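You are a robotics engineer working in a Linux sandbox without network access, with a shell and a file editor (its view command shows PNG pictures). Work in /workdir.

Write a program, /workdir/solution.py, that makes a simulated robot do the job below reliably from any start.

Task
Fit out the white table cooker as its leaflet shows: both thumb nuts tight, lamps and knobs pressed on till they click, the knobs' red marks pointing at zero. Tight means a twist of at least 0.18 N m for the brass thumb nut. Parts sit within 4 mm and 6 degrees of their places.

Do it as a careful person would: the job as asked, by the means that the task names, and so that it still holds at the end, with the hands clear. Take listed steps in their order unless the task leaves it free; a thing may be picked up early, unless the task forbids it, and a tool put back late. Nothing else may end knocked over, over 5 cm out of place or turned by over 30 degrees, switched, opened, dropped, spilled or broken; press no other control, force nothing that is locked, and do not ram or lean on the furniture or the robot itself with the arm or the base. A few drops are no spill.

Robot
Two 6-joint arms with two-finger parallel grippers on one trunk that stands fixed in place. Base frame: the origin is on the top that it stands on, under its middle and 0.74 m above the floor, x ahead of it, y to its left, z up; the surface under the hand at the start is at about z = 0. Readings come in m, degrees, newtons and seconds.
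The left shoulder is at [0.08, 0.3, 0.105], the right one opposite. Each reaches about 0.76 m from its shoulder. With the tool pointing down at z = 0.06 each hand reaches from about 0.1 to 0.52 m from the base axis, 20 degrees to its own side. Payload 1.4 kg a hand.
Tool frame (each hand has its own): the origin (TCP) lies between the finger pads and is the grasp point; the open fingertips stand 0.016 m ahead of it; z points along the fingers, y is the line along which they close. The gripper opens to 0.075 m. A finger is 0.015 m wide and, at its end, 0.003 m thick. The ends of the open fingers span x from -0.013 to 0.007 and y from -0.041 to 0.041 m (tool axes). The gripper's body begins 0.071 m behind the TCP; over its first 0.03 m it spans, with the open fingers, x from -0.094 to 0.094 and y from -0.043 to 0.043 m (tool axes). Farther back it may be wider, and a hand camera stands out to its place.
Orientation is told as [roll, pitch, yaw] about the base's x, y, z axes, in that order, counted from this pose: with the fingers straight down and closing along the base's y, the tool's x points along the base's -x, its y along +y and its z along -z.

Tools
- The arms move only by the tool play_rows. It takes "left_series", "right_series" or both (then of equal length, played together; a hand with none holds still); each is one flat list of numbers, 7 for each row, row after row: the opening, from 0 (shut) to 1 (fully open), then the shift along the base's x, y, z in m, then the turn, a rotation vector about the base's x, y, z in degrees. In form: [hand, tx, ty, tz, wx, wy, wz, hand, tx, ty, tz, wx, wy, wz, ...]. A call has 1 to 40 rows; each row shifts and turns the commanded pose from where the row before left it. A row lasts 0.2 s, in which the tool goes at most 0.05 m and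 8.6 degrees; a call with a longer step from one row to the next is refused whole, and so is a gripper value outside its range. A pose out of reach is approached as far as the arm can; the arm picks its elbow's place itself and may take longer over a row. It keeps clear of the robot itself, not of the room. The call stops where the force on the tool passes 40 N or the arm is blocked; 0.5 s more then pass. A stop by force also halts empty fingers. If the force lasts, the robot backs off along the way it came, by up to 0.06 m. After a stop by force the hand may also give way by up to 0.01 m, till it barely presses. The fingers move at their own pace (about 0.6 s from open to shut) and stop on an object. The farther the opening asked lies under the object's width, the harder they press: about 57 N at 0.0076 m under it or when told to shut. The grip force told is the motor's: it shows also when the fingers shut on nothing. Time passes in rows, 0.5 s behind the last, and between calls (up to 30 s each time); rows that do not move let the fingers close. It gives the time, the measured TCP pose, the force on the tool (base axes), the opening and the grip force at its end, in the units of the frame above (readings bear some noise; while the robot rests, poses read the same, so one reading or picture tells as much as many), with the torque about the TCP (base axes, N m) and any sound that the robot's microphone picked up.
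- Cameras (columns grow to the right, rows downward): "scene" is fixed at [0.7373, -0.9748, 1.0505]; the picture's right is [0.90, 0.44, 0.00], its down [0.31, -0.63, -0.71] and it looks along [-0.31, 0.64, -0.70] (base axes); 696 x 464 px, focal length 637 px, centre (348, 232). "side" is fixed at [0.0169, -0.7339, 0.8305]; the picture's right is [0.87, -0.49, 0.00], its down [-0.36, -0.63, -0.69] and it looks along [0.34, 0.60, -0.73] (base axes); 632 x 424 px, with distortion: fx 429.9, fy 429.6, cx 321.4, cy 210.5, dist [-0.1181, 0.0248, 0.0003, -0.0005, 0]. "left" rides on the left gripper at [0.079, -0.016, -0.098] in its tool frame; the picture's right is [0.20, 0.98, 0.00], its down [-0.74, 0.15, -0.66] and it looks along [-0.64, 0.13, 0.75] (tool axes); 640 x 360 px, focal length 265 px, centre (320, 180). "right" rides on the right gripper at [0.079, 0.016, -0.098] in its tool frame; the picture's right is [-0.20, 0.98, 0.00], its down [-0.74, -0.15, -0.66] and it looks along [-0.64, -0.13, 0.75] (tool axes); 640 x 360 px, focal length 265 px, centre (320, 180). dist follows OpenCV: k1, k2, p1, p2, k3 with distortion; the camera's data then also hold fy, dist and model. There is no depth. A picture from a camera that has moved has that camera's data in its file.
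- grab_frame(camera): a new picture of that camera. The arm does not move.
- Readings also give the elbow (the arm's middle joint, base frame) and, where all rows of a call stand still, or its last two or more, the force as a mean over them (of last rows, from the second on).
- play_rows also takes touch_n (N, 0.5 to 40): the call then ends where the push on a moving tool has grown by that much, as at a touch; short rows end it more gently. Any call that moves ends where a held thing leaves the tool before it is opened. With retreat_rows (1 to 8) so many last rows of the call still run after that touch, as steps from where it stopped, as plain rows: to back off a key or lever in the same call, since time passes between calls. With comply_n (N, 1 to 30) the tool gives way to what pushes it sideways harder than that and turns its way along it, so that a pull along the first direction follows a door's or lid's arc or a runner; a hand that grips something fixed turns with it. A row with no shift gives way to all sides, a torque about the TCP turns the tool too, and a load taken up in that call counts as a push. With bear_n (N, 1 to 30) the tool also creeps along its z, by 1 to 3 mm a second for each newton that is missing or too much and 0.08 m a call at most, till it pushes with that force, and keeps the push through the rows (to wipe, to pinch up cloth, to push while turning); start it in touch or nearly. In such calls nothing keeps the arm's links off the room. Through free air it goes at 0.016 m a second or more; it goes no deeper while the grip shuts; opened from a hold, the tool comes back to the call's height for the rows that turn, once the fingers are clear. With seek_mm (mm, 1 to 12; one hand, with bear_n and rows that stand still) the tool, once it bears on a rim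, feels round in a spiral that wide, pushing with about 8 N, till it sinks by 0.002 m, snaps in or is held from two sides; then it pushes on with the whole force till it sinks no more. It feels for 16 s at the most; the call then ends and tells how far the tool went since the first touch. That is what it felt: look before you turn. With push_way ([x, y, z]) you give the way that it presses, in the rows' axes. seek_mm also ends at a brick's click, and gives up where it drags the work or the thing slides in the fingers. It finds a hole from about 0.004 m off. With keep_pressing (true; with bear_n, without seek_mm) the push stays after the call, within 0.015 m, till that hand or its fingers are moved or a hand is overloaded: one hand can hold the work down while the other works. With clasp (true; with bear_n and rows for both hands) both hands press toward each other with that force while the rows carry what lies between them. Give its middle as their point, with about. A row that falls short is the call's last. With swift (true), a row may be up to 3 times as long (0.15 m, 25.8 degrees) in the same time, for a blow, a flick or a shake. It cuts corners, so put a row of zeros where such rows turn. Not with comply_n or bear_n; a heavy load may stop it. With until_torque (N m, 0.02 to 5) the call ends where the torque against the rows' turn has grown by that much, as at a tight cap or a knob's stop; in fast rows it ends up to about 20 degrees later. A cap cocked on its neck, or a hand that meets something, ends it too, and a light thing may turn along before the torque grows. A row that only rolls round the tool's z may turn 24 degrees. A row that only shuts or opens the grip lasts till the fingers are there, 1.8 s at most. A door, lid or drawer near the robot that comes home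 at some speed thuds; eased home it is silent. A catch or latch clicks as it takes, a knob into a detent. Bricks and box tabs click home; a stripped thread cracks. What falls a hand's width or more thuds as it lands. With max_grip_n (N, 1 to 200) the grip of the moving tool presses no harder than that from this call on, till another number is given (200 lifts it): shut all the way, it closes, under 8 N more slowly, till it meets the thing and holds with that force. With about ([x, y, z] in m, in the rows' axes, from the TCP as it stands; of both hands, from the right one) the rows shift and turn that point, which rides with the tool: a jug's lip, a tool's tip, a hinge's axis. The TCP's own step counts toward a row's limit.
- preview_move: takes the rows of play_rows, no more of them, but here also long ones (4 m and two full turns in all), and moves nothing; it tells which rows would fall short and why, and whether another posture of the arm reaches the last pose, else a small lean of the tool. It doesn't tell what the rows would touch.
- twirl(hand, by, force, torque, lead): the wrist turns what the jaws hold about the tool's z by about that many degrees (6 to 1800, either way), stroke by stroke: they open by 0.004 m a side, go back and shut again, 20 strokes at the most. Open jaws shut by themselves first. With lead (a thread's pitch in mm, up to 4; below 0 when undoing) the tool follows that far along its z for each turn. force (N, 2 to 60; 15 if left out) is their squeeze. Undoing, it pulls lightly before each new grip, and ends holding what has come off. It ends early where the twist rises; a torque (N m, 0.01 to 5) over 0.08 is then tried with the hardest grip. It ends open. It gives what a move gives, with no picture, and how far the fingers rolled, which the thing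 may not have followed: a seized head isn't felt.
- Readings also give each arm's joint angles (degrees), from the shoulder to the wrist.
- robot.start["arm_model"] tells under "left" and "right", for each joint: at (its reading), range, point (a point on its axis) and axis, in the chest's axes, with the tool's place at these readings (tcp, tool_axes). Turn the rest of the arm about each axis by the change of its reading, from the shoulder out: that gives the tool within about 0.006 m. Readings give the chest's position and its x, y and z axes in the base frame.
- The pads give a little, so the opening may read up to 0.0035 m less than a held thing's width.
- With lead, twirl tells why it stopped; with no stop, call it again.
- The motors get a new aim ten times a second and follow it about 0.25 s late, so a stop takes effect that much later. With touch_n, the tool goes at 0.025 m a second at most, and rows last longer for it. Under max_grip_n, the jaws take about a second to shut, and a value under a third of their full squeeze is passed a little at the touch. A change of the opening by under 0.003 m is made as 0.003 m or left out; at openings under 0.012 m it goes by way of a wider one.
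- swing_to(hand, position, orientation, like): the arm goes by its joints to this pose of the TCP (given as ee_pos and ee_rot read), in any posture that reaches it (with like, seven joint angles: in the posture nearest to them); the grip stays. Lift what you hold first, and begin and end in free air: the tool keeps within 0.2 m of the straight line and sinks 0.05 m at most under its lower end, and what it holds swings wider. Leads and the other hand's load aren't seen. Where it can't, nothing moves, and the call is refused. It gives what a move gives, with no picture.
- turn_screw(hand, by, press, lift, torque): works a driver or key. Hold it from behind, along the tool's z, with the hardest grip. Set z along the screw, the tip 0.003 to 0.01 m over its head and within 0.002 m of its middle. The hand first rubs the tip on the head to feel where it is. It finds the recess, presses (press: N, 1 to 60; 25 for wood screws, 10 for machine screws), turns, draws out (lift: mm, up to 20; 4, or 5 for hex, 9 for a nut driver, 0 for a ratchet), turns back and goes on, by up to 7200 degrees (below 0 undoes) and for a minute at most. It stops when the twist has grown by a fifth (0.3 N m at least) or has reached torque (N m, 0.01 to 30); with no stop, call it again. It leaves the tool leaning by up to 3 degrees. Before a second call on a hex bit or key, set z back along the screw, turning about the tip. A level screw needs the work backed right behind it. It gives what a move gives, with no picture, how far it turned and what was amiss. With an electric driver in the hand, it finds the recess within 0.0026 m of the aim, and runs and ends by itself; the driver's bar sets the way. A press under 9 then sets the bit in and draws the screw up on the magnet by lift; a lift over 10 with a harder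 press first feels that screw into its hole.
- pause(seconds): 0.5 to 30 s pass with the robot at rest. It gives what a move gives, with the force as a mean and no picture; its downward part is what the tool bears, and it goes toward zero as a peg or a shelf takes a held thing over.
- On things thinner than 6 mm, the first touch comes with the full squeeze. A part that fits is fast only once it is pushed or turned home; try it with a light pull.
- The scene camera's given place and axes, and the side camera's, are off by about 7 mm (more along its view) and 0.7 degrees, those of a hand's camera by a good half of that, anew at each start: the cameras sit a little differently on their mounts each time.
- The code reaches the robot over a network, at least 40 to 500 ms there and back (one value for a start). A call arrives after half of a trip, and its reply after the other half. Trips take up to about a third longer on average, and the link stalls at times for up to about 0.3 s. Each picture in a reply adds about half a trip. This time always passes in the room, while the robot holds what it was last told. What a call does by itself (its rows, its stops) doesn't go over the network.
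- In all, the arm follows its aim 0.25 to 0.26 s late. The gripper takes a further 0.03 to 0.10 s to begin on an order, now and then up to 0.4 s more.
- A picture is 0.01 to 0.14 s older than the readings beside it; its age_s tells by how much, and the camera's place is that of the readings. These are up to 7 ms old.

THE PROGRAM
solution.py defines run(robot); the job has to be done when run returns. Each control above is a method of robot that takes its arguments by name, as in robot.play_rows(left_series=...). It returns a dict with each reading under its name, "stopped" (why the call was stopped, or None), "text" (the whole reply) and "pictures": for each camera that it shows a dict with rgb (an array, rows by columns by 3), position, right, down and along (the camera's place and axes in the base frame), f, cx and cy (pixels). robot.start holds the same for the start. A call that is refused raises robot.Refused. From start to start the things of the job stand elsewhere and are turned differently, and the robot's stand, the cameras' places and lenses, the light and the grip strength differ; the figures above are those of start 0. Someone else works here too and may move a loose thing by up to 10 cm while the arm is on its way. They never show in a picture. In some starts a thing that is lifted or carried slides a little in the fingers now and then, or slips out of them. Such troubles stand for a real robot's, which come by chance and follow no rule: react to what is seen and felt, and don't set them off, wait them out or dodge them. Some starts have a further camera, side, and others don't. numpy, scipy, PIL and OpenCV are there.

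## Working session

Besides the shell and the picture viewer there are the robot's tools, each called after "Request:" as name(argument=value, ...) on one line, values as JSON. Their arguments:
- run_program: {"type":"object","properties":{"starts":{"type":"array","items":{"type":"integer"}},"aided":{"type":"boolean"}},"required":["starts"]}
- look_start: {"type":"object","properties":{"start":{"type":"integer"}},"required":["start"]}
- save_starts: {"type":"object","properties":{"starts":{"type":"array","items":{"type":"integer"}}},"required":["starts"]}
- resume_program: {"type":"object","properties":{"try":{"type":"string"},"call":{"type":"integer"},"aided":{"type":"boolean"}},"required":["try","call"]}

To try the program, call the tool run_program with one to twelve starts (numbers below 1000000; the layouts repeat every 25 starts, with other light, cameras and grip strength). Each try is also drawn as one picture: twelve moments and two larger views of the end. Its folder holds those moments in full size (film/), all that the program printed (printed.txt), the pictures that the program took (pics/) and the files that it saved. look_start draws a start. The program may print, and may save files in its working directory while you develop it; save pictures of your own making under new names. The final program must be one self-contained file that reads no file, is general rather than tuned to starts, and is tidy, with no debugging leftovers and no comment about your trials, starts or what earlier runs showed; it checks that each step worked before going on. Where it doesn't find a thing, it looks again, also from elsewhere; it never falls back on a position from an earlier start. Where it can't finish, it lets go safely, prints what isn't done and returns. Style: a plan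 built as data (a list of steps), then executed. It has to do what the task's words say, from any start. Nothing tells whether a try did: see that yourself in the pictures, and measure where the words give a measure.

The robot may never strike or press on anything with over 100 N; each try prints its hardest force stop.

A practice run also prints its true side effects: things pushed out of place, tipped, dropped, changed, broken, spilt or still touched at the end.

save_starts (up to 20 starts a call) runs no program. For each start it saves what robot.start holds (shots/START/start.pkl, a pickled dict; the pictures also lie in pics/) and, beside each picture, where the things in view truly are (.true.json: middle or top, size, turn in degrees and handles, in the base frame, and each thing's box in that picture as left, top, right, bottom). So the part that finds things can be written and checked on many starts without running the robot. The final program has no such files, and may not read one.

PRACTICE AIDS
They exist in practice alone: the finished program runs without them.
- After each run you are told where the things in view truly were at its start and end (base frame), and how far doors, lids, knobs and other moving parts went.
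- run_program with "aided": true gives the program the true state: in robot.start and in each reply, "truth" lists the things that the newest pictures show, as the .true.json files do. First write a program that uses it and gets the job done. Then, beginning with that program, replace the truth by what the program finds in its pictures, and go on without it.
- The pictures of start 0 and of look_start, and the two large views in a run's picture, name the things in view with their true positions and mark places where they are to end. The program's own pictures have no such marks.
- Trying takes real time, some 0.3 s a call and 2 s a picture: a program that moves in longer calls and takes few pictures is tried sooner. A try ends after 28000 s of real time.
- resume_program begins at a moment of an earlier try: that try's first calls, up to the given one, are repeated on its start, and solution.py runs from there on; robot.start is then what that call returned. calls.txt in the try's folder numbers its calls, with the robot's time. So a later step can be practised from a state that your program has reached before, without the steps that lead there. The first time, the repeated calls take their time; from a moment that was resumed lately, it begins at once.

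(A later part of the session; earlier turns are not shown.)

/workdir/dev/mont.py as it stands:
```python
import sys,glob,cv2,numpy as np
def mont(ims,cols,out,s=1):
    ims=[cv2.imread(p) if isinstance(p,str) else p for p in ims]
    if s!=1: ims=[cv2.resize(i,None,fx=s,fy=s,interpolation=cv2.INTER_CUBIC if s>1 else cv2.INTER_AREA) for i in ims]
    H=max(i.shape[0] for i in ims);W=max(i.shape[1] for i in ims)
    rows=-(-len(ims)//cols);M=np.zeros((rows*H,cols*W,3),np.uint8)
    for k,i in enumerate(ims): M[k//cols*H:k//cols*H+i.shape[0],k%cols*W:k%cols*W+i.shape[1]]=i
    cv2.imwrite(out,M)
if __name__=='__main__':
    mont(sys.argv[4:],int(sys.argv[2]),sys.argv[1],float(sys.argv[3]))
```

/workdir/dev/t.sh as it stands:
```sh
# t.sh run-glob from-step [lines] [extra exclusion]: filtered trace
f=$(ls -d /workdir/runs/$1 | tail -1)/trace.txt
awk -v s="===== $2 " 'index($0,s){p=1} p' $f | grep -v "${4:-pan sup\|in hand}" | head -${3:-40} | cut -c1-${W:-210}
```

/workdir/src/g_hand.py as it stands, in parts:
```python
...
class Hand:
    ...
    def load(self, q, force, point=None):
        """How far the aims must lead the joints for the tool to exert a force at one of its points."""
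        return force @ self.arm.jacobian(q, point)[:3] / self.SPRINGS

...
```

```bash
cd /workdir; W=190 sh dev/t.sh 024_start111 7 32 'pan sup\|in hand\|marks'; echo ......; W=190 sh dev/t.sh 024_start111 14 30 'pan sup\|in hand\|marks'
```

```text
 219 ===== 7 fit terminal block try 1 t 416 real 739
 225 inspect terminal block (np.float64(0.88), '[0.4 -0.1 -1.5 | 0.2 -0.3 0.1]', array([0.195, 0.205, 0.959])) ['#47', '#48', '#49']
 225 plan terminal block ['-9.00 right', '1.30 left'] tilt 21
 227 track terminal block sup 0.85/0.85 n 118 mean 4.5 merit 1.30 moved [0.9 1.3 0.1 | 0.0 -0.1 0.0] #50
 228 grip off [1.3 -1.1 2.4 | -0.1 0.0 0.4]
 230 grip off [2.6 -2.0 1.4 | -0.3 0.2 0.3]
 232 grip off [4.4 -3.5 3.7 | -0.5 0.4 0.7]
 233 TROUBLE the fingers do not get down round the terminal block 
 233 ===== 7 fit terminal block try 2 t 441 real 767
 239 inspect terminal block (np.float64(0.8), '[-0.0 -1.1 0.7 | -0.3 -0.2 -0.0]', array([0.188, 0.205, 0.96 ])) ['#51', '#52', '#53']
 239 plan terminal block ['-9.00 right', '1.10 left'] tilt 21
 241 track terminal block sup 0.85/0.82 n 124 mean 4.2 merit 1.26 moved [-1.4 -0.6 -0.2 | 0.0 -0.0 -0.1] #54
 242 grip off [0.9 -0.1 2.0 | -0.1 0.0 -0.2]
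 244 grip off [-0.9 -2.0 -2.6 | 0.0 -0.1 0.1]
 246 grip off [5.2 -2.5 5.6 | -0.4 0.1 0.7]
 247 TROUBLE the fingers do not get down round the terminal block 
 247 ===== 7 fit terminal block try 3 t 470 real 799
 253 inspect terminal block (np.float64(0.8), '[1.2 0.6 0.5 | 0.3 0.4 -0.1]', array([0.196, 0.207, 0.959])) ['#55', '#56', '#57']
 253 plan terminal block ['-9.00 right', '1.09 left'] tilt 16
 255 track terminal block sup 0.91/0.91 n 177 mean 3.0 merit 1.20 moved [-1.3 0.3 -0.2 | -0.0 0.0 0.3] #58
 256 grip off [1.7 1.5 0.8 | 0.0 0.2 -0.4]
 257 width 41.3 of 42.0 force 30 [2.4 1.2 1.4 | -0.1 -0.1 -0.3]
 259 track terminal block sup 0.83/0.83 n 118 mean 1.2 merit 0.95 moved [-0.2 0.0 0.2 | 0.2 0.1 -0.7] #59
 259 goal quality 0.92
 261 track terminal block sup 0.70/0.69 n 138 mean 4.5 merit 1.14 moved [-0.3 -0.3 0.1 | 0.0 0.5 -0.9] #60
 263 dab 0 hover [-1.  -1.5  8.2] aim [0. 0.] landed [-0.1 -0.1  1.4] [-0.4 -0.6  0. ] [-0.2, 0.7, 4.3]
 264 track terminal block sup 0.63/0.62 n 107 mean 2.0 merit 0.82 moved [-0.5 -0.2 0.3 | -0.1 0.1 -0.4] #61
 264 seen [-0.0 -0.3 7.6 | -0.5 -1.0 0.5] high 7.9 early 2 
 266 dab 1 hover [ 0.9 -1.8  7.3] aim [0.  0.5] landed [ 0.2  0.6 -4.3] [ 0.3 -0.7  0.1] [-0.9, 1.1, 3.6]
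 268 track terminal block sup 0.49/0.46 n 77 mean 1.9 merit 0.68 moved [0.6 -0.2 0.2 | -0.2 -0.7 -0.2] #62
 268 seen [0.5 -1.0 1.6 | 0.1 -1.3 -0.4] high 1.9 early 2 IN
 272 track terminal block sup 0.92/0.92 n 141 mean 4.0 merit 1.32 moved [0.5 -0.8 0.0 | 0.0 -0.0 -0.0] #63
......
 464 ===== 14 fit right thumb nut try 1 t 813 real 1298
 464 plan thumb nut ['-9.00 right', '0.15 left', '0.80 left'] tilt 15
 467 track thumb nut sup 0.92/0.91 n 88 mean 4.5 merit 1.37 moved [-0.3 0.4 0.1 | -0.0 0.0 -1.0] #125
 468 grip off [0.2 0.1 0.7 | -0.1 0.4 -0.0]
 469 width 23.5 of 26.0 force 31 [0.8 0.5 1.3 | -0.1 0.4 0.1]
 471 track thumb nut sup 0.95/0.96 n 48 mean 4.1 merit 1.37 moved [0.7 0.1 0.3 | -0.0 -0.1 -0.2] #126
 471 goal quality -9.09
 471 stopover [np.float64(1.0), np.float64(2.658942598899892)] [ 0.27  -0.002  0.008]
 476 track thumb nut sup 0.82/0.82 n 25 mean 4.5 merit 1.27 moved [-1.0 0.4 0.0 | 0.0 -0.0 0.2] #127
 476 plan thumb nut ['1.38 right', '0.40 left'] tilt 15
 479 track thumb nut sup 0.63/0.62 n 89 mean 4.7 merit 1.09 moved [1.3 0.3 -0.1 | 0.0 0.0 -1.0] #128
 480 grip off [-2.0 1.2 -4.4 | -1.0 -0.3 0.1]
 482 grip off [-0.4 1.4 -4.2 | -0.4 0.1 -0.2]
 484 grip off [-3.5 1.0 -3.4 | -0.5 -0.3 0.3]
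 485 TROUBLE the fingers do not get down round the thumb nut 
 485 ===== 14 fit right thumb nut try 2 t 861 real 1371
 485 plan thumb nut ['1.12 right', '0.15 left'] tilt 15
 487 track thumb nut sup 0.70/0.69 n 88 mean 4.0 merit 1.09 moved [0.4 -1.2 -0.1 | -0.0 0.1 0.1] #129
 488 grip off [4.0 0.3 -0.1 | 0.2 0.9 -0.3]
 490 grip off [-1.5 0.1 -3.6 | -0.0 -0.4 0.1]
 492 grip off [-6.4 -0.3 -6.6 | -0.4 -1.2 0.5]
 493 TROUBLE the fingers do not get down round the thumb nut 
 493 ===== 14 fit right thumb nut try 3 t 872 real 1389
 493 plan thumb nut ['1.13 right', '0.15 left'] tilt 15
 495 track thumb nut sup 0.75/0.69 n 46 mean 3.7 merit 1.12 moved [0.2 0.9 -0.0 | -0.0 -0.0 -1.0] #130
 496 grip off [2.6 -0.2 1.9 | -0.3 0.1 0.4]
 498 grip off [-0.0 -0.5 -1.5 | 0.3 -0.1 0.1]
 499 width 23.3 of 26.0 force 31 [0.1 -0.0 -0.9 | 0.1 -0.1 0.3]
 501 track thumb nut sup 0.93/0.93 n 52 mean 3.5 merit 1.27 moved [-0.5 0.6 -0.3 | -0.9 -0.8 -0.2] #131
 501 goal quality 1.32
```

```bash
cd /workdir; export OMP_NUM_THREADS=1; cat > dev/r6.py <<'E'
# joint log between two checkpoints: run a b hand [first count]
from lib import *
d=glob.glob('runs/'+sys.argv[1])[0];A,B=(pickle.load(open(d+'/ck_%s.pkl'%k,'rb'))[0] for k in sys.argv[2:4]);h=int(sys.argv[4])
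L=B.hands[h].log[len(A.hands[h].log):];a,n=map(int,sys.argv[5:7])
f=lambda v,p='%5.2f':' '.join(p%x for x in v)
for i,(q,miss,bias,sense,heed,last,move) in list(enumerate(L))[a:a+n]:
    print(i,'miss',f(miss/DEG),'| bias',f(bias/DEG),'| s',f(sense,'%4.1f'),'| mv',f(move/DEG,'%5.1f'),'| h %.1f'%(heed/DEG),'q3 %.0f'%(q[3]/DEG))
E
python3 dev/r6.py '024*111' 07 08 1 2 20; echo; python3 dev/r6.py '024*111' 14 15 0 0 22
```

```text
2 miss -0.09  0.03  0.10 -0.34  0.20  0.04 | bias -0.12  0.15 -0.43  0.19  0.00  0.17 | s  1.0 -1.0  1.0 -0.1 -1.0  1.0 | mv  14.7  -1.3   3.3   8.1  -0.3 139.5 | h inf q3 -17
3 miss -0.10  0.53 -0.08  0.15 -0.03  0.15 | bias -0.15  0.16 -0.39  0.08  0.07  0.18 | s -1.0 -0.8  1.0 -1.0  1.0 -0.7 | mv -14.5   7.0  -9.3   2.3  22.7 -25.5 | h inf q3 -14
4 miss -0.21 -0.13 -0.04  0.23 -0.06  0.17 | bias -0.18  0.46 -0.42  0.13  0.06  0.23 | s  1.0 -1.0  1.0 -1.0  1.0 -1.0 | mv   0.1  -0.1   8.1  -7.4   0.2  -0.5 | h 1.2 q3 -22
5 miss  0.07  0.46 -0.46  0.08  0.05  0.06 | bias -0.26  0.41 -0.44  0.21  0.04  0.29 | s -1.0  1.0 -1.0  1.0  0.0  1.0 | mv  -0.4   0.8  -8.2   7.5   0.0   0.4 | h 0.0 q3 -15
6 miss  0.00 -0.32  0.31 -0.24 -0.05 -0.05 | bias -0.26  0.41 -0.44  0.21  0.04  0.29 | s  1.0 -1.0  1.0 -1.0 -0.1 -1.0 | mv   0.3  -0.5   7.6  -7.1  -0.0  -0.0 | h 1.2 q3 -22
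7 miss  0.23 -0.33  0.62 -0.58  0.02  0.00 | bias -0.26  0.30 -0.33  0.12  0.02  0.27 | s -1.0  1.0 -1.0  1.0 -0.0  1.0 | mv  -0.4   0.9  -8.3   7.5  -0.0   0.4 | h 0.0 q3 -14
8 miss  0.17 -0.88  0.58 -0.31 -0.01  0.09 | bias -0.26  0.30 -0.33  0.12  0.02  0.27 | s  1.0 -1.0  1.0 -1.0 -0.3 -1.0 | mv   0.6  -1.5   9.2  -8.3  -0.0  -0.5 | h 1.2 q3 -22
9 miss -0.03  0.73 -0.71  0.21  0.04  0.09 | bias -0.20 -0.35  0.02  0.01  0.02  0.31 | s -1.0  1.0 -1.0  1.0 -0.0  1.0 | mv  -0.4   0.9  -8.3   7.5  -0.0   0.4 | h 0.0 q3 -14
10 miss -0.13  0.20  0.10 -0.23  0.06  0.06 | bias -0.20 -0.35  0.02  0.01  0.02  0.31 | s  1.0 -1.0  1.0 -1.0 -1.0  1.0 | mv  10.0  -9.7  12.8  -0.5 -17.7  48.6 | h inf q3 -15
11 miss  0.01  0.61 -0.24 -0.15  0.05  0.03 | bias -0.24 -0.28  0.06 -0.07  0.04  0.33 | s -1.0  1.0 -1.0  1.0  1.0 -1.0 | mv  -4.2  18.1 -33.1   9.4   6.2 -109.7 | h inf q3 -5
12 miss  0.07 -0.36  0.15  0.11 -0.08 -0.40 | bias -0.24  0.11 -0.03 -0.12  0.06  0.34 | s -1.0 -1.0  1.0 -1.0 -1.0 -1.0 | mv -11.5  -5.5  11.9  -4.2 -12.9 -99.9 | h inf q3 -9
13 miss  0.05  0.03 -0.37  0.39  0.02 -0.01 | bias -0.21 -0.03  0.02 -0.08  0.03  0.17 | s  0.8 -1.0  1.0 -1.0  1.0  1.0 | mv   5.8  -3.1   8.7  -5.4  24.1 160.7 | h inf q3 -15
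14 miss  0.00 -0.06 -0.42  0.36 -0.04 -0.11 | bias -0.20 -0.02 -0.12  0.09  0.04  0.17 | s  1.0 -1.0  1.0 -1.0  1.0 -1.0 | mv   0.6  -1.1   8.4  -7.3   0.2  -0.2 | h 1.2 q3 -23
15 miss -0.04  0.57 -0.69  0.35  0.04  0.11 | bias -0.20 -0.04 -0.31  0.22  0.02  0.13 | s -1.0  1.0 -1.0  1.0  0.0  1.0 | mv  -0.4   0.7  -7.9   7.4   0.0   0.4 | h 0.0 q3 -16
16 miss -0.12 -0.16  1.17 -0.77 -0.11  0.08 | bias -0.20 -0.04 -0.31  0.22  0.02  0.13 | s  1.0 -1.0  1.0 -1.0 -0.1 -1.0 | mv  -0.0   0.1   6.8  -6.6  -0.0  -0.4 | h 1.2 q3 -23
17 miss  0.13  0.24 -0.65  0.26  0.01  0.03 | bias -0.24 -0.09  0.64 -0.32 -0.02  0.16 | s -1.0  1.0 -1.0  1.0  0.0  1.0 | mv  -0.4   0.9  -8.3   7.5   0.0   0.4 | h 0.0 q3 -14
18 miss  0.17 -0.43 -0.63  0.63 -0.03  0.13 | bias -0.24 -0.09  0.64 -0.32 -0.02  0.16 | s  1.0 -1.0  1.0 -1.0 -1.0 -1.0 | mv   0.4  -0.8   8.8  -8.0  -0.1  -0.3 | h 1.2 q3 -23
19 miss  0.11  0.59 -0.83  0.13 -0.02 -0.23 | bias -0.18 -0.30  0.24  0.08 -0.03  0.20 | s -1.0  1.0 -1.0  1.0  0.0  1.0 | mv  -0.4   0.7  -7.9   7.3   0.0   0.4 | h 0.0 q3 -16
20 miss  0.10 -0.03 -0.02  0.00 -0.16 -0.01 | bias -0.18 -0.30  0.24  0.08 -0.03  0.20 | s  1.0 -1.0  1.0 -1.0 -1.0  1.0 | mv  14.6  -6.1   7.1  -1.4 -22.6  25.6 | h inf q3 -17
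21 miss -0.04  0.24  0.08 -0.54  0.28  0.07 | bias -0.14 -0.31  0.23  0.08 -0.08  0.20 | s -1.0  1.0 -1.0  1.0  1.0 -1.0 | mv  -8.5  15.0 -29.4  11.8  11.1 -86.8 | h inf q3 -6

0 miss -0.50  0.01 -1.19  0.46  0.01  0.37 | bias  0.11 -0.65  1.97 -1.03 -0.02 -0.30 | s -1.0 -1.0  1.0  1.0 -1.0 -1.0 | mv -55.5 -34.9  33.3   6.0  -4.1 -52.2 | h inf q3 -10
1 miss  0.45  0.31 -0.19  0.32 -0.14 -0.27 | bias -0.16 -0.65  1.01 -0.81 -0.02 -0.15 | s  1.0  1.0  1.0 -1.0 -1.0 -1.0 | mv  74.8   8.7   7.0 -22.0 -14.1 -68.3 | h inf q3 -32
2 miss  0.12  0.92 -0.15  0.35 -0.15 -0.31 | bias  0.07 -0.54  0.94 -0.69 -0.07 -0.25 | s  1.0  1.0  1.0 -1.0 -1.0 -1.0 | mv   0.8   2.4   4.3  -5.8  -0.2  -1.2 | h 1.2 q3 -39
3 miss  0.22 -0.78 -0.19 -0.05 -0.07 -0.04 | bias  0.11  0.15  0.89 -0.57 -0.12 -0.35 | s -0.9 -1.0 -1.0  1.0  0.1  0.9 | mv  -0.1  -1.7  -4.8   6.5   0.0   0.1 | h 0.0 q3 -32
4 miss -0.10  0.16  0.45 -0.51 -0.20 -0.11 | bias  0.11  0.15  0.89 -0.57 -0.12 -0.35 | s  0.5  1.0  1.0 -1.0 -1.0 -1.0 | mv   0.0   1.6   4.4  -6.2  -0.2  -0.4 | h 1.2 q3 -39
5 miss  0.19 -0.45 -1.20  1.30 -0.10 -0.28 | bias  0.08  0.20  1.11 -0.86 -0.19 -0.39 | s -0.7 -1.0 -1.0  1.0  0.1  0.7 | mv  -0.1  -1.6  -4.9   6.5   0.0   0.1 | h 0.0 q3 -32
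6 miss -0.09  0.23  0.36 -0.21  0.03 -0.17 | bias  0.08  0.20  1.11 -0.86 -0.19 -0.39 | s  1.0  1.0  1.0 -1.0 -1.0 -1.0 | mv   0.2   1.3   4.2  -5.7  -0.3  -0.5 | h 1.2 q3 -39
7 miss  0.15 -0.70 -0.99  0.90 -0.05 -0.13 | bias  0.04  0.28  1.24 -0.93 -0.18 -0.45 | s -0.7 -1.0 -1.0  1.0  0.1  0.8 | mv  -0.1  -1.6  -4.9   6.5   0.0   0.1 | h 0.0 q3 -32
8 miss -0.00 -0.59 -0.18  0.29 -0.08 -0.08 | bias  0.04  0.28  1.24 -0.93 -0.18 -0.45 | s  1.0  1.0  1.0 -1.0  1.0  0.9 | mv   0.1  -3.0   3.1  -8.6   8.2  44.9 | h inf q3 -41
9 miss  0.16 -0.17  0.06 -0.86 -0.10  0.06 | bias  0.04 -0.08  1.18 -0.83 -0.21 -0.48 | s -0.7  1.0  1.0 -1.0  0.9  0.7 | mv  -0.1   1.3   4.9  -6.3   0.1   0.3 | h 1.2 q3 -48
10 miss  0.17 -0.53 -0.57  1.34 -0.03 -0.09 | bias  0.10 -0.14  1.20 -1.46 -0.25 -0.46 | s -0.4 -1.0 -1.0  1.0  0.1  0.4 | mv  -0.0  -1.8  -4.8   6.6   0.0   0.0 | h 0.0 q3 -41
11 miss -0.05  0.35  0.14 -0.33  0.26  0.10 | bias  0.10 -0.14  1.20 -1.46 -0.25 -0.46 | s -0.2  1.0  1.0 -1.0 -1.0 -0.8 | mv  -0.0   0.9   4.2  -6.1  -0.1  -0.1 | h 1.2 q3 -48
12 miss  0.21 -0.71 -0.86  1.76 -0.17 -0.13 | bias  0.08 -0.02  1.25 -1.58 -0.16 -0.43 | s -0.6 -1.0 -1.0  1.0  0.2  0.6 | mv  -0.1  -1.7  -4.9   6.6   0.0   0.1 | h 0.0 q3 -41
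13 miss -0.02  0.63  0.69 -0.28 -0.07  0.06 | bias  0.08 -0.02  1.25 -1.58 -0.16 -0.43 | s  1.0  1.0  1.0 -1.0 -0.2 -0.9 | mv   0.2   1.3   4.2  -5.2  -0.0  -0.1 | h 1.2 q3 -48
14 miss  0.14 -1.15 -1.14  1.34 -0.10 -0.21 | bias  0.07  0.39  1.71 -1.67 -0.18 -0.41 | s -1.0 -1.0 -1.0  1.0  0.3  1.0 | mv  -0.1  -1.6  -5.0   6.6   0.0   0.1 | h 0.0 q3 -41
15 miss  0.01 -0.92 -0.91  1.28  0.26  0.09 | bias  0.07  0.39  1.71 -1.67 -0.18 -0.41 | s -0.7  1.0  1.0 -1.0  1.0  0.9 | mv  -0.6   3.2  -5.8  15.1  20.3 104.9 | h inf q3 -27
16 miss -0.08 -0.46  0.03  0.07  0.03  0.04 | bias  0.08 -0.30  1.03 -0.62 -0.09 -0.37 | s  1.0  1.0  1.0 -1.0  1.0 -1.0 | mv   0.1   0.9   3.9  -5.5   0.3  -1.1 | h 1.2 q3 -34
17 miss  0.08 -0.12 -0.47  0.28  0.05 -0.06 | bias  0.05 -0.54  1.04 -0.60 -0.08 -0.36 | s -0.6 -1.0 -1.0  1.0  0.0  0.6 | mv  -0.1  -1.6  -4.9   6.5   0.0   0.1 | h 0.0 q3 -28
18 miss  0.10  0.06 -0.07  0.02 -0.06  0.05 | bias  0.05 -0.54  1.04 -0.60 -0.08 -0.36 | s  1.0  1.0  1.0 -1.0  0.8 -1.0 | mv   0.5   0.9   4.3  -6.1   0.1  -0.2 | h 1.2 q3 -34
19 miss  0.03 -0.18 -0.18 -0.16  0.11 -0.06 | bias  0.08 -0.52  1.01 -0.59 -0.10 -0.34 | s -0.6 -1.0 -1.0  1.0  0.0  0.6 | mv  -0.1  -1.6  -4.9   6.5   0.0   0.1 | h 0.0 q3 -28
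20 miss -0.05 -0.13  0.09  0.14  0.10  0.16 | bias  0.08 -0.52  1.01 -0.59 -0.10 -0.34 | s -1.0 -0.6  1.0 -1.0 -1.0 -1.0 | mv -34.6   9.2 -21.3  10.2 -31.3 -160.3 | h inf q3 -17
21 miss -0.02 -0.04 -0.64  0.53 -0.38 -0.08 | bias  0.07 -0.56  1.05 -0.54 -0.06 -0.29 | s -1.0 -0.7  1.0 -1.0  1.0 -1.0 | mv  -0.9  -1.2   4.8  -4.5   0.9  -0.9 | h 1.2 q3 -22
```

```bash
cd /workdir; W=170 sh dev/t.sh 024_start111 27 75 'pan sup\|in hand\|marks\|track'
```

```text
 888 ===== 27 fit left knob try 1 t 1809 real 2867
 888 plan knob ['-9.00 right', '1.28 left'] tilt 7
 892 grip off [-1.1 0.9 -0.5 | 0.1 0.0 -0.3]
 893 width 32.4 of 34.0 force 31 [-1.2 2.1 2.3 | -0.1 0.2 -0.2]
 895 goal quality 1.46
 901 dab 0 hover [-1.4 -0.9  8.1] aim [0. 0.] landed [-1.2  0.4 -5.2] [0.7 0.2 0. ] [-1.1, 1.0, -1.2]
 903 seen [1.1 0.7 -1.6 | -0.4 0.3 0.9] high -1.5 early 0 IN
 906 CHECK left knob [1.5 -0.3 -1.4 | -0.0 -0.0 1.8]
 906 ===== 28 press left knob try 1 t 1836 real 2897
 910 push 8 0 [1.4 3.1 0.8 | 0.3 -0.4 0.4] [1.0, -0.2, 5.8]
 911 push 14 0 [0.9 5.0 -1.3 | 0.8 -0.1 0.5] [0.1, 0.1, 10.6]
 912 push 19 0 [0.0 5.9 -2.9 | 1.1 0.0 0.4] [0.0, -0.9, 16.1]
 913 push 23 0 [-2.0 6.1 -5.2 | 1.4 0.5 0.3] [0.8, -0.7, 22.3]
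 914 push 15 3 [0.3 5.0 -2.8 | 1.0 0.1 0.2] [-0.8, 0.3, 13.9]
 915 push 20 5 [-0.4 5.7 -4.0 | 1.6 0.4 0.2] [-0.1, -0.8, 18.1]
 916 push 27 0 [-2.3 6.6 -8.5 | 2.0 1.1 0.2] [-0.5, -0.8, 24.9]
 917 push 25 6 [-2.0 6.3 -6.2 | 2.2 1.3 0.0] [0.6, -1.3, 24.7]
 920 CHECK left knob [1.4 0.9 -1.2 | -0.0 -0.0 6.6]
 924 push 8 0 [0.2 2.4 -1.5 | 0.8 -0.3 0.1] [0.7, -0.2, 5.0]
 925 push 14 0 [-0.5 3.6 -3.1 | 1.0 0.1 0.2] [-0.3, 0.4, 12.1]
 926 push 19 0 [-0.6 4.2 -4.1 | 1.3 0.3 0.2] [0.9, -0.4, 18.5]
 927 push 23 0 [-1.6 4.7 -5.5 | 1.5 0.5 0.1] [0.6, 0.0, 20.6]
 928 push 15 3 [-0.5 3.5 -3.4 | 1.2 0.3 -0.0] [0.4, -0.1, 15.6]
 929 push 20 5 [-1.1 3.8 -4.6 | 1.7 0.5 -0.2] [0.1, -0.3, 18.5]
 930 push 27 0 [-2.9 4.5 -9.2 | 2.2 1.4 -0.3] [-0.5, 0.4, 24.6]
 931 push 25 6 [-2.3 4.2 -6.9 | 2.3 1.5 -0.5] [-0.3, -0.3, 23.6]
 934 CHECK left knob [1.6 0.5 -0.4 | -0.0 0.1 1.1]
 940 CHECK left knob [1.5 1.3 -1.9 | 0.0 0.1 0.4]
 940 CHECK left knob [1.0 0.9 -1.9 | -0.1 0.0 3.9]
 940 CHECK left knob [0.8 0.7 -3.0 | -0.0 -0.0 1.3]
 946 inspect knob (np.float64(0.64), '[0.1 -0.2 -0.2 | -4.8 -0.2 -3.2]', array([-0.001, -0.085,  0.996])) ['#217', '#218', '#219']
 946 TROUBLE the left knob does not snap in 
 946 ===== 27 fit left knob try 2 t 1927 real 3037
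 946 plan knob ['0.81 right', '1.42 left'] tilt 12
 949 grip off [0.9 0.2 -4.1 | 0.3 -0.1 0.0]
 951 grip off [1.0 0.0 -4.2 | 0.7 0.2 -0.0]
 953 grip off [1.5 -1.1 -0.8 | 0.3 0.1 0.1]
 954 width 32.6 of 34.0 force 30 [1.5 -0.1 0.0 | 0.1 -0.0 0.4]
 956 goal quality 1.4
 963 dab 0 hover [ 1.8 -0.   9.5] aim [0. 0.] landed [-0.9  1.7 -7.5] [ 0.4  1.2 -0.1] [-0.1, 0.1, -1.0]
 965 seen [-0.5 1.3 -1.9 | -0.3 0.3 0.8] high -1.8 early 0 IN
 968 CHECK left knob [-0.1 0.1 -1.5 | -0.0 -0.0 -1.8]
 968 ===== 28 press left knob try 2 t 1953 real 3078
 972 push 8 0 [-0.8 0.0 0.8 | 0.4 -0.3 -0.1] [-0.6, -0.6, 5.6]
 973 push 14 0 [-1.9 0.8 -0.8 | 0.8 -0.0 -0.0] [0.0, 0.3, 11.8]
 974 HEARD snap
 974 push 19 0 [-2.2 1.3 -2.9 | 1.2 -0.1 -0.1] [0.5, -0.4, 16.8]
 977 CHECK left knob [-0.0 -0.6 -0.3 | -0.0 -0.0 -1.8]
 983 CHECK left knob [-0.2 -0.6 -0.4 | 0.0 -0.0 -1.7]
 983 CHECK left knob [-0.0 0.3 -0.7 | -0.0 -0.1 0.2]
 983 CHECK left knob [0.1 0.1 -1.4 | -0.1 -0.0 -0.7]
 983 ===== 29 point left knob try 1 t 1976 real 3112
 989 CHECK left knob [0.1 0.1 -1.2 | -0.0 -0.0 -0.8]
 989 CHECK left knob [-0.0 0.3 -0.8 | -0.0 -0.1 0.4]
 989 CHECK left knob [0.3 0.6 -2.1 | 0.1 -0.0 -1.9]
 989 MARK OFF -1.4
 989 ===== 30 review the fitted parts try 1 t 1988 real 3125
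 996 CHECK capacitor [-0.2 0.5 0.0 | -0.0 -0.0 2.0]
 996 CHECK capacitor [1.8 1.6 0.0 | -0.0 0.0 0.3]
 996 CHECK terminal block [0.2 -0.6 0.0 | -0.0 0.0 -0.2]
 996 CHECK terminal block [-0.3 -0.2 0.0 | 0.0 0.1 -0.3]
 996 CHECK right element [0.1 -1.3 0.0 | -0.0 -0.1 5.6]
 996 CHECK right element [0.8 -1.6 -0.0 | 0.0 0.1 -2.0]
 996 CHECK right element [-0.2 -1.2 0.0 | 0.1 -0.1 1.7]
 996 CHECK orange lamp [0.0 0.5 -0.3 | 0.0 0.0 -0.1]
 996 CHECK orange lamp [-0.2 0.1 0.9 | 0.0 -0.0 0.0]
 996 CHECK orange lamp [-0.0 0.6 -0.5 | -0.0 -0.0 -0.0]
 996 CHECK right knob [-0.9 0.8 0.5 | -0.0 0.0 1.7]
 996 CHECK right knob None
 996 CHECK right knob [0.1 1.0 -1.5 | 0.0 -0.0 1.4]
1003 CHECK left element [1.4 0.8 -0.0 | 0.1 0.4 -0.5]
1003 CHECK left element [1.8 0.8 -0.2 | 0.0 0.2 -0.2]
1003 CHECK left element [1.3 0.5 0.0 | 0.2 0.1 -1.1]
1003 CHECK red lamp [-0.4 0.4 -0.5 | 0.0 0.0 -0.1]
1003 CHECK red lamp [0.3 0.4 -0.2 | -0.0 0.0 -0.2]
```

```bash
cd /workdir; W=170 sh dev/t.sh 024_start112 9 75 'pan sup\|in hand\|marks\|track'
```

```text
 350 ===== 9 fit left regulator try 1 t 636 real 1154
 356 inspect energy regulator (np.float64(0.74), '[-0.6 -0.8 0.7 | -0.1 -0.4 -0.0]', array([0.29 , 0.085, 0.953])) ['#72', '#73', '#74']
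 356 plan energy regulator ['-9.00 right', '0.95 left'] tilt 30
 359 grip off [-1.8 2.0 0.2 | 0.2 0.4 0.5]
 360 width 33.6 of 34.0 force 27 [-2.4 2.3 0.4 | -0.1 0.3 0.5]
 362 goal quality 1.06
 366 dab 0 hover [2.  0.  8.9] aim [0. 0.] landed [ 0.1 -2.5  2.8] [-0.8 -0.  -0. ] [-2.1, 1.0, 3.5]
 367 seen [1.1 -0.2 9.1 | -0.1 0.1 0.2] high 9.2 early 2 
 370 dab 1 hover [ 2.5 -0.8  9.7] aim [-0.25  0.  ] landed [-0.4 -1.2  1.7] [-0.7  0.4  0.1] [0.2, 0.7, 2.9]
 374 dab 2 hover [ 2.  -1.5 10.2] aim [-0.25  0.5 ] landed [-0.6  2.  -1.3] [0.3 0.4 0.2] [-2.8, 0.6, 3.6]
 376 dab 3 hover [1.4 1.7 7.4] aim [-0.25  0.25] landed [ 0.2 -1.1  1.1] [-0.7  0.2 -0.1] [-2.1, 0.3, 3.1]
 380 dab 4 hover [ 2.3 -1.4 11.3] aim [-0.25  0.5 ] landed [-1.   1.5 -1.2] [0.3 0.7 0. ] [-3.5, 1.2, 3.3]
 382 dab 5 hover [0.3 1.5 5.8] aim [-0.25  0.25] landed [1.  0.8 2.9] [-0.2 -0.3 -0.1] [-1.9, 1.7, 3.8]
 384 dab 6 hover [2.9 0.7 7.3] aim [-0.5  0. ] landed [-0.3 -0.2  1.5] [-0.7  0.3  0.1] [-1.2, 0.0, 2.0]
 385 seen [-0.4 -0.5 7.0 | -1.2 0.4 0.2] high 7.5 early 2 
 388 dab 7 hover [ 2.  -1.1 12.7] aim [-0.5   0.25] landed [-1.2  0.1  2.6] [-1.2  0.3  0. ] [-2.4, 0.6, 1.5]
 391 dab 8 hover [-0.  -0.4  9.8] aim [0.5  0.75] landed [1.6 0.9 2.6] [-1.2 -0.4  0.2] [-1.3, 1.3, 3.5]
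 395 dab 9 hover [ 3.2  0.4 11.2] aim [0.  0.5] landed [-0.9  1.7 -0.7] [-0.9  0.4  0.1] [-1.7, 0.5, 4.8]
 398 dab 10 hover [0.8 1.  9.9] aim [0.25 0.25] landed [1.  0.  2.6] [-1.4 -0.2  0.1] [-2.6, 1.6, 1.7]
 402 dab 11 hover [ 2.  -0.2 10.5] aim [0.  0.5] landed [-0.3  1.2 -0.7] [-1.   0.1  0.1] [-3.1, 1.2, 5.0]
 405 dab 12 hover [ 1.9  0.6 11. ] aim [-1.75 -0.75] landed [-1.  -0.   1.4] [-1.6  0.4  0.1] [-2.5, 0.7, 4.9]
 406 seen [-1.1 -0.2 7.8 | -1.6 0.4 0.2] high 8.4 early 2 
 409 dab 13 hover [ 0.7 -0.9 10.8] aim [0.75 1.75] landed [1.1 1.4 2.9] [-1.2 -0.5  0.2] [-0.7, 1.6, 3.3]
 412 dab 14 hover [2.6 0.7 9.6] aim [ 1.5 -1.5] landed [ 2.  -2.2  3.4] [-2.4 -0.3  0.1] [-1.4, 0.8, 3.2]
 414 dab 15 hover [5.5 1.5 8.2] aim [ 2.  -0.5] landed [2.2 1.3 1.4] [-1.   0.3  0.3] [-2.9, 0.5, 4.7]
 416 dab 16 hover [2.4 0.4 5.2] aim [ 1. -1.] landed [ 1.3 -0.7  3.5] [-1.6  0.4 -0. ] [-1.8, 1.1, 5.3]
 419 dab 17 hover [-1.6 -1.9  7.6] aim [-2.   -1.25] landed [-2.2 -0.8  2.7] [-0.4 -0.2  0.1] [-1.6, 0.7, 2.7]
 421 dab 18 hover [-1.4 -0.6  5.3] aim [0. 0.] landed [-0.6 -0.2  2.7] [-0.5 -0.7  0.1] [-0.6, 1.1, 2.5]
 422 seen [-2.8 -3.5 7.9 | 0.8 -0.4 -0.8] high 8.3 early 2 
 425 dab 19 hover [-1.1 -2.6  8.6] aim [0. 0.] landed [-2.8 -1.  -2.2] [ 1.2  0.2 -0.2] [-2.5, 1.2, 3.2]
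 427 dab 20 hover [-0.9 -0.8  6.9] aim [0. 0.] landed [-0.5 -0.8  1.8] [ 1.2 -0.8 -0. ] [-1.5, 0.8, 1.6]
 429 dab 21 hover [ 0.6 -0.7  7. ] aim [0.25 0.5 ] landed [-0.6  0.   2.1] [ 1.6 -1.  -0.3] [-0.9, 1.4, 1.4]
 431 dab 22 hover [-0.  -0.   6.1] aim [0.75 0.25] landed [-0.2  0.4  1.8] [ 1.8 -0.9 -0. ] [-0.7, 1.3, 3.6]
 433 dab 23 hover [ 3.5  0.8 10.3] aim [1. 0.] landed [ 0.4 -2.2  2.2] [-0.8 -0.  -0.2] [-2.8, 0.3, 4.0]
 436 dab 24 hover [ 2.  -2.1 10. ] aim [1.   0.25] landed [0.6 0.1 2. ] [-0.3 -0.1 -0.1] [-1.6, 1.0, 2.9]
 437 seen [3.0 3.8 8.6 | -0.9 -0.8 0.6] high 9.1 early 2 
 439 dab 25 hover [4.1 2.1 9. ] aim [ 0.25 -1.5 ] landed [1.7 1.2 3.4] [-1.4  0.2  0.1] [-3.6, 1.1, 6.0]
 442 dab 26 hover [ 2.8  1.3 10.8] aim [ 0.25 -1.5 ] landed [ 0.8 -0.4  5.6] [-2.1  0.7 -0. ] [-3.7, 0.9, 6.5]
 444 dab 27 hover [ 0.  -2.6  6.1] aim [-0.25 -1.75] landed [-0.2 -1.2  2.4] [-0.3  0.3  0.1] [-1.9, 0.4, 3.7]
 447 dab 28 hover [ 1.  -1.  10.5] aim [ 0.5  -2.25] landed [ 0.  -1.6  3.3] [-0.7  0.3  0.1] [-2.0, 0.4, 3.3]
 449 dab 29 hover [ 0.5 -1.8  5.4] aim [-1.75 -1.75] landed [-0.9 -0.9  3.7] [-0.7  0.6  0.2] [-2.2, 0.8, 3.8]
 452 dab 30 hover [ 0.4 -0.9 12.2] aim [-2.5   0.75] landed [-2.6  0.7  2.7] [-0.3  1.  -0. ] [-3.2, 1.1, 4.6]
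 453 seen [-5.5 -4.0 8.3 | -0.5 1.6 -0.7] high 9.0 early 2 
 455 dab 31 hover [-0.2 -3.6  9.7] aim [0.25 0.5 ] landed [ 0.6 -0.5  1.6] [ 0.9 -0.3  0.1] [-0.4, 0.8, 2.4]
 455 stopover [np.float64(0.8980910121631893), np.float64(2.9925062831021725)] [0.33  0.133 0.008]
 466 inspect energy regulator (np.float64(0.68), '[1.7 6.0 0.6 | -0.0 0.0 0.4]', array([-0., -0.,  1.])) ['#85', '#86', '#87']
 472 rescan [0.428 0.094] missing [] ['#88', '#89', '#90']
 472 TROUBLE the part does not go into its place 
 472 ===== 9 fit left regulator try 2 t 837 real 1475
 472 plan energy regulator ['1.30 right', '1.49 left'] tilt 0
 475 grip off [-0.2 -0.8 0.8 | 0.1 -0.1 -0.2]
 476 width 33.6 of 34.0 force 26 [-0.0 -0.9 2.1 | 0.1 0.2 0.1]
 478 goal quality 1.41
 483 dab 0 hover [-0.5  0.   5.2] aim [0. 0.] landed [-0.6 -1.9  1. ] [-0.1 -0.5 -0.1] [-1.2, 1.2, 4.2]
 484 seen [-0.3 -1.6 7.0 | -0.8 -0.1 -0.2] high 7.4 early 0 
 487 dab 1 hover [-0.3 -1.5  8.9] aim [0.   0.25] landed [-0.   1.6  1.3] [-0.1 -0.6  0. ] [-0.8, 1.3, 3.6]
 490 dab 2 hover [ 2.3  0.9 13.5] aim [0. 0.] landed [-0.9  1.7  0.4] [-0.3 -0.2  0. ] [-3.3, 0.9, 3.1]
 493 dab 3 hover [0.4 0.6 9.4] aim [0. 0.] landed [0.6 0.2 1. ] [-0.9 -0.8  0. ] [-2.0, 0.5, 3.2]
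 496 dab 4 hover [ 1.4 -0.8  7.9] aim [-0.5  -0.25] landed [-0.3 -0.7  0.9] [-0.8 -0.9  0. ] [-0.1, 0.3, 3.4]
 499 dab 5 hover [ 1.8 -1.7 12.2] aim [-1.  0.] landed [-0.6 -0.   0.9] [-0.7 -0.8  0.1] [-0.5, 0.1, 4.0]
 502 dab 6 hover [ 1.1 -0.9 11.1] aim [ 1.25 -0.25] landed [ 1.4 -0.1  0.7] [-0.7 -1.5  0.2] [-0.6, 0.1, 2.7]
 503 seen [1.4 -0.7 6.8 | -1.2 -1.1 -0.1] high 7.6 early 0 
 506 dab 7 hover [ 2.  -1.1  9.3] aim [1. 1.] landed [0.6 1.3 0.9] [-0.5 -1.2  0.1] [-2.4, -0.3, 2.2]
 509 dab 8 hover [ 2.1  0.5 11.5] aim [-1.5  0. ] landed [-1.7  0.5  0.5] [-0.8 -0.6  0. ] [-2.0, 0.5, 2.8]
 512 dab 9 hover [-1.4  1.2  7.1] aim [1.5 0.5] landed [1.5 0.5 1. ] [-1.  -1.5  0.1] [-1.0, 0.6, 3.6]
 515 dab 10 hover [ 2.  -0.6  8.3] aim [-0.75 -0.25] landed [-1.1 -0.   0.6] [-0.8 -0.8  0. ] [-2.2, 0.5, 2.6]
 518 dab 11 hover [-0.6 -0.2  9.1] aim [ 1.  -1.5] landed [ 1.1 -1.   0.7] [-1.  -1.3  0. ] [-1.7, 0.8, 2.6]
 521 dab 12 hover [ 3.4 -2.6 11.7] aim [-1.75 -1.25] landed [-1.2 -0.9 -4.1] [-0.8 -0.2  0.2] [-0.4, 0.1, 0.2]
 523 seen [-1.4 -0.4 0.8 | 0.4 -0.3 0.3] high 1.1 early 0 IN
 526 CHECK left regulator [-0.8 -0.5 0.0 | -0.1 -0.0 0.3]
 526 ===== 10 review the fitted parts try 1 t 913 real 1593
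 533 CHECK spring 4 [-0.8 -0.7 0.0 | -0.0 0.0 -0.0]
 533 CHECK spring 4 [-1.7 -0.9 -0.0 | 0.0 -0.0 -0.3]
 533 CHECK spring 4 [-0.3 -1.2 -0.1 | -0.0 0.0 0.1]
 533 CHECK spring 5 [0.3 -1.2 -0.0 | -0.0 0.0 -0.2]
```

```bash
cd /workdir; W=170 sh dev/t.sh 024_start115 13 60 'pan sup\|in hand\|marks\|track'; echo ....;  W=170 sh dev/t.sh 024_start116 22 45 'pan sup\|in hand\|marks\|track'
```

```text
 486 ===== 13 fit control panel try 1 t 972 real 1550
 486 plan control panel ['0.79 right', '0.62 left'] tilt 15
 490 grip off [-0.4 2.0 0.6 | -0.3 0.4 -0.3]
 491 width 55.4 of 56.0 force 51 [0.5 2.0 1.8 | -0.2 0.5 -0.3]
 493 goal quality -9.0
 493 stopover [-9, 0] False
 498 plan control panel ['1.04 right', '0.87 left'] tilt 15
 501 grip off [1.0 0.6 0.6 | -0.2 0.0 -0.0]
 502 width 55.4 of 56.0 force 52 [1.0 0.4 0.8 | -0.2 -0.1 0.1]
 504 goal quality -9.0
 504 stopover [-9, 0] False
 509 plan control panel ['1.29 right', '1.12 left'] tilt 15
 512 grip off [1.1 1.2 1.2 | 0.0 0.3 -0.0]
 513 width 55.4 of 56.0 force 52 [1.7 0.6 1.4 | -0.0 0.3 -0.0]
 515 goal quality -9.0
 515 stopover [-9, 0] False
 520 plan control panel ['1.54 right', '1.37 left'] tilt 15
 523 grip off [0.7 0.7 0.0 | -0.1 0.4 -0.0]
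 524 width 55.4 of 56.0 force 53 [0.9 0.9 0.9 | -0.0 0.4 -0.2]
 526 goal quality -9.0
 526 stopover [-9, 0] False
 531 plan control panel ['1.79 right', '1.62 left'] tilt 15
 534 grip off [1.1 -0.0 1.5 | 0.1 -0.0 -0.1]
 535 width 55.4 of 56.0 force 52 [1.3 -0.1 1.8 | -0.0 -0.0 -0.1]
 537 goal quality -9.0
 537 stopover [-9, 0] False
 542 TROUBLE the part cannot be held as its place needs 
 542 ===== 13 fit control panel try 2 t 1050 real 1646
 542 plan control panel ['0.79 right', '0.62 left'] tilt 15
 545 grip off [-0.3 0.6 -0.1 | -0.3 0.2 0.2]
 546 width 55.4 of 56.0 force 52 [0.2 0.8 0.3 | -0.3 0.2 0.2]
 548 goal quality 0.97
 555 dab 0 hover [ 3.9 -3.7  7.3] aim [0. 0.] landed [ 0.6 -1.1 -8.4] [ 0.7  1.3 -0.2] [-0.5, -0.5, -1.3]
 557 seen [0.3 -1.1 0.2 | -0.5 -1.5 -0.2] high 2.3 early 0 IN
 560 CHECK control panel [0.0 -0.9 -0.1 | -0.0 -0.0 -0.1]
 560 ===== 14 fit right thumb nut try 1 t 1074 real 1681
 560 plan thumb nut ['-9.00 right', '0.15 left', '0.80 left'] tilt 0
 564 grip off [0.9 -1.4 -0.6 | -0.2 -0.1 0.0]
 565 width 23.6 of 26.0 force 25 [0.5 -1.6 1.2 | -0.1 -0.0 0.2]
 567 goal quality -9.0
 567 stopover [np.float64(0.9806695395767344), np.float64(3.0)] [ 0.142 -0.034  0.008]
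 572 plan thumb nut ['1.74 right', '0.40 left'] tilt 0
 576 grip off [2.2 2.7 -0.5 | -0.4 -0.4 -0.2]
 578 grip off [0.5 0.7 -0.5 | -0.1 -0.2 -0.2]
 579 width 23.5 of 26.0 force 27 [0.2 0.0 1.4 | 0.2 -0.0 -0.1]
 581 goal quality 1.5
 585 dab 0 hover [ 0.9 -4.1  5. ] aim [0. 0.] landed [ 0.9 -1.5  0.2] [ 1.   0.2 -0. ] [-1.9, 0.0, 3.8]
 586 seen [0.8 -0.6 8.6 | 0.6 0.5 1.0] high 8.8 early 0 
 589 dab 1 hover [ 2.4 -1.1 11.3] aim [-0.25  0.25] landed [-0.7  0.6 -7.6] [1.1 1.6 0.3] [-1.5, -0.5, -1.6]
 591 seen [-0.5 1.2 0.5 | 0.9 -0.1 -0.2] high 0.7 early 0 IN
 594 CHECK right thumb nut [0.3 0.8 2.0 | -0.0 0.0 0.4]
 594 ===== 15 run down right thumb nut try 1 t 1142 real 1774
 597 straddle right 250 tilt 0 [0.2 -1.5 -0.8 | -0.1 0.3 -0.2]
 599 stroke 0 [-0.03, 0.03, 0.05] [1.7, 0.3, 1.9] grip 9.9 [-1.4 -0.9 -5.1 | 0.0 0.1 0.5]
 603 stroke 1 [-0.01, 0.05, 0.05] [2.2, 1.3, 1.6] grip 11.2 [-1.4 -1.6 -5.2 | -1.0 0.0 0.6]
 607 stroke 2 [0.01, 0.05, 0.08] [2.0, -0.1, 1.7] grip 8.5 [-1.2 -1.6 -2.5 | -0.8 -0.2 1.1]
 611 stroke 3 [0.0, 0.07, 0.01] [2.2, 0.8, 2.0] grip 10.8 [-1.1 -0.7 -1.2 | -0.4 -0.0 0.7]
 615 stroke 4 [0.01, -0.07, 0.02] [0.9, 0.0, 1.0] grip 13.4 [-1.2 -1.3 -1.1 | -0.5 0.2 0.9]
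 619 stroke 5 [0.04, -0.1, 0.0] [0.0, -0.4, 1.7] grip 8.7 [-1.3 -2.2 -1.9 | -0.6 0.1 0.4]
 623 stroke 6 [0.02, -0.04, 0.04] [0.0, 0.2, 2.2] grip 11.4 [-1.2 -1.1 -0.9 | -0.4 -0.2 0.5]
....
 606 ===== 22 fit red lamp try 1 t 1240 real 2067
 606 plan red lamp ['-9.00 right', '-9.00 left', '-0.40 right'] tilt 0
 609 grip off [0.3 -0.6 1.1 | 0.4 -0.2 0.1]
 610 width 14.6 of 15.0 force 27 [0.7 -0.7 2.7 | 0.5 0.1 -0.2]
 612 goal quality -9.0
 612 stopover [-9, 0] False
 617 plan red lamp ['-8.75 right', '-8.75 left', '-0.40 right'] tilt 0
 620 grip off [0.2 -0.1 0.4 | 0.1 0.1 0.1]
 621 width 14.9 of 15.0 force 26 [0.2 -0.6 1.6 | 0.2 0.1 -0.2]
 623 goal quality -9.0
 623 stopover [np.float64(0.8942140571192998), np.float64(0.0)] [ 0.314 -0.32   0.035]
 628 plan red lamp ['-8.50 right', '-8.50 left', '0.33 right'] tilt 30
 631 grip off [1.3 0.3 -0.0 | 0.2 -0.2 0.1]
 632 width 14.6 of 15.0 force 30 [1.8 0.7 0.1 | 0.2 0.1 0.1]
 634 goal quality -9.0
 634 stopover [np.float64(0.9615152282477946), np.float64(0.0)] [ 0.314 -0.32   0.035]
 639 plan red lamp ['-8.25 right', '-8.25 left', '0.33 right'] tilt 30
 642 grip off [2.1 0.4 0.4 | 0.3 0.0 -0.6]
 644 grip off [2.3 1.5 -0.2 | 0.0 -0.1 -0.5]
 645 width 14.6 of 15.0 force 31 [2.8 1.3 0.5 | 0.1 -0.1 -0.5]
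 647 goal quality -9.0
 647 stopover [np.float64(0.9999264834464783), np.float64(0.0)] [ 0.314 -0.32   0.035]
 652 plan red lamp ['-8.00 right', '-8.00 left', '0.33 right'] tilt 30
 655 grip off [-0.0 0.6 -1.3 | 0.1 0.2 0.0]
 656 width 14.6 of 15.0 force 31 [-0.2 1.4 -1.2 | 0.0 0.2 0.4]
 658 goal quality -9.0
 658 stopover [np.float64(0.6917309168737724), np.float64(2.4075)] [ 0.292 -0.363  0.012]
 663 TROUBLE the part cannot be held as its place needs 
 663 ===== 22 fit red lamp try 2 t 1322 real 2167
 663 plan red lamp ['0.91 right', '-9.00 left'] tilt 41
 666 grip off [0.5 0.8 -0.6 | -0.1 -0.3 -0.2]
 667 width 14.9 of 15.0 force 27 [0.3 0.7 0.3 | 0.1 -0.1 0.1]
 669 goal quality 1.0
 671 PAN WIDER sup 0.37 -> 0.41 [2.4 -1.5 0.1 | 0.0 0.0 -0.1] #150
 673 dab 0 hover [ 2.  -0.2  9.1] aim [0. 0.] landed [ 1.  -1.5  0.5] [ 0.4  0.6 -0. ] [-0.8, 0.3, 3.4]
 674 PAN WIDER sup 0.32 -> 0.36 [2.8 -8.5 -0.1 | 0.1 0.0 0.6] #152
 674 seen [2.4 -2.1 14.4 | -1.5 -1.5 1.4] high 14.7 early 6 
 676 dab 1 hover [-2.3  2.1  5.5] aim [0. 0.] landed [-1.4  1.5 -3.7] [-0.  -0.4  0.1] [-1.8, -1.9, 0.1]
 678 PAN WIDER sup 0.35 -> 0.37 [0.1 -6.0 -0.0 | 0.1 0.0 1.2] #154
 678 seen [-0.9 1.4 6.1 | 0.2 -0.2 -0.0] high 6.1 early 6 IN
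 681 PAN WIDER sup 0.42 -> 0.42 [0.5 -0.0 0.1 | -0.0 0.0 -0.1] #158
 681 CHECK red lamp [-0.4 0.2 -0.6 | -0.0 0.0 0.3]
 681 ===== 23 press red lamp try 1 t 1350 real 2250
 686 push 8 0 [1.1 3.2 -0.4 | 0.7 0.1 0.2] [-0.3, 1.6, 6.9]
 687 push 14 0 [0.3 5.1 -2.3 | 1.2 0.3 0.3] [-1.1, -0.5, 13.8]
```

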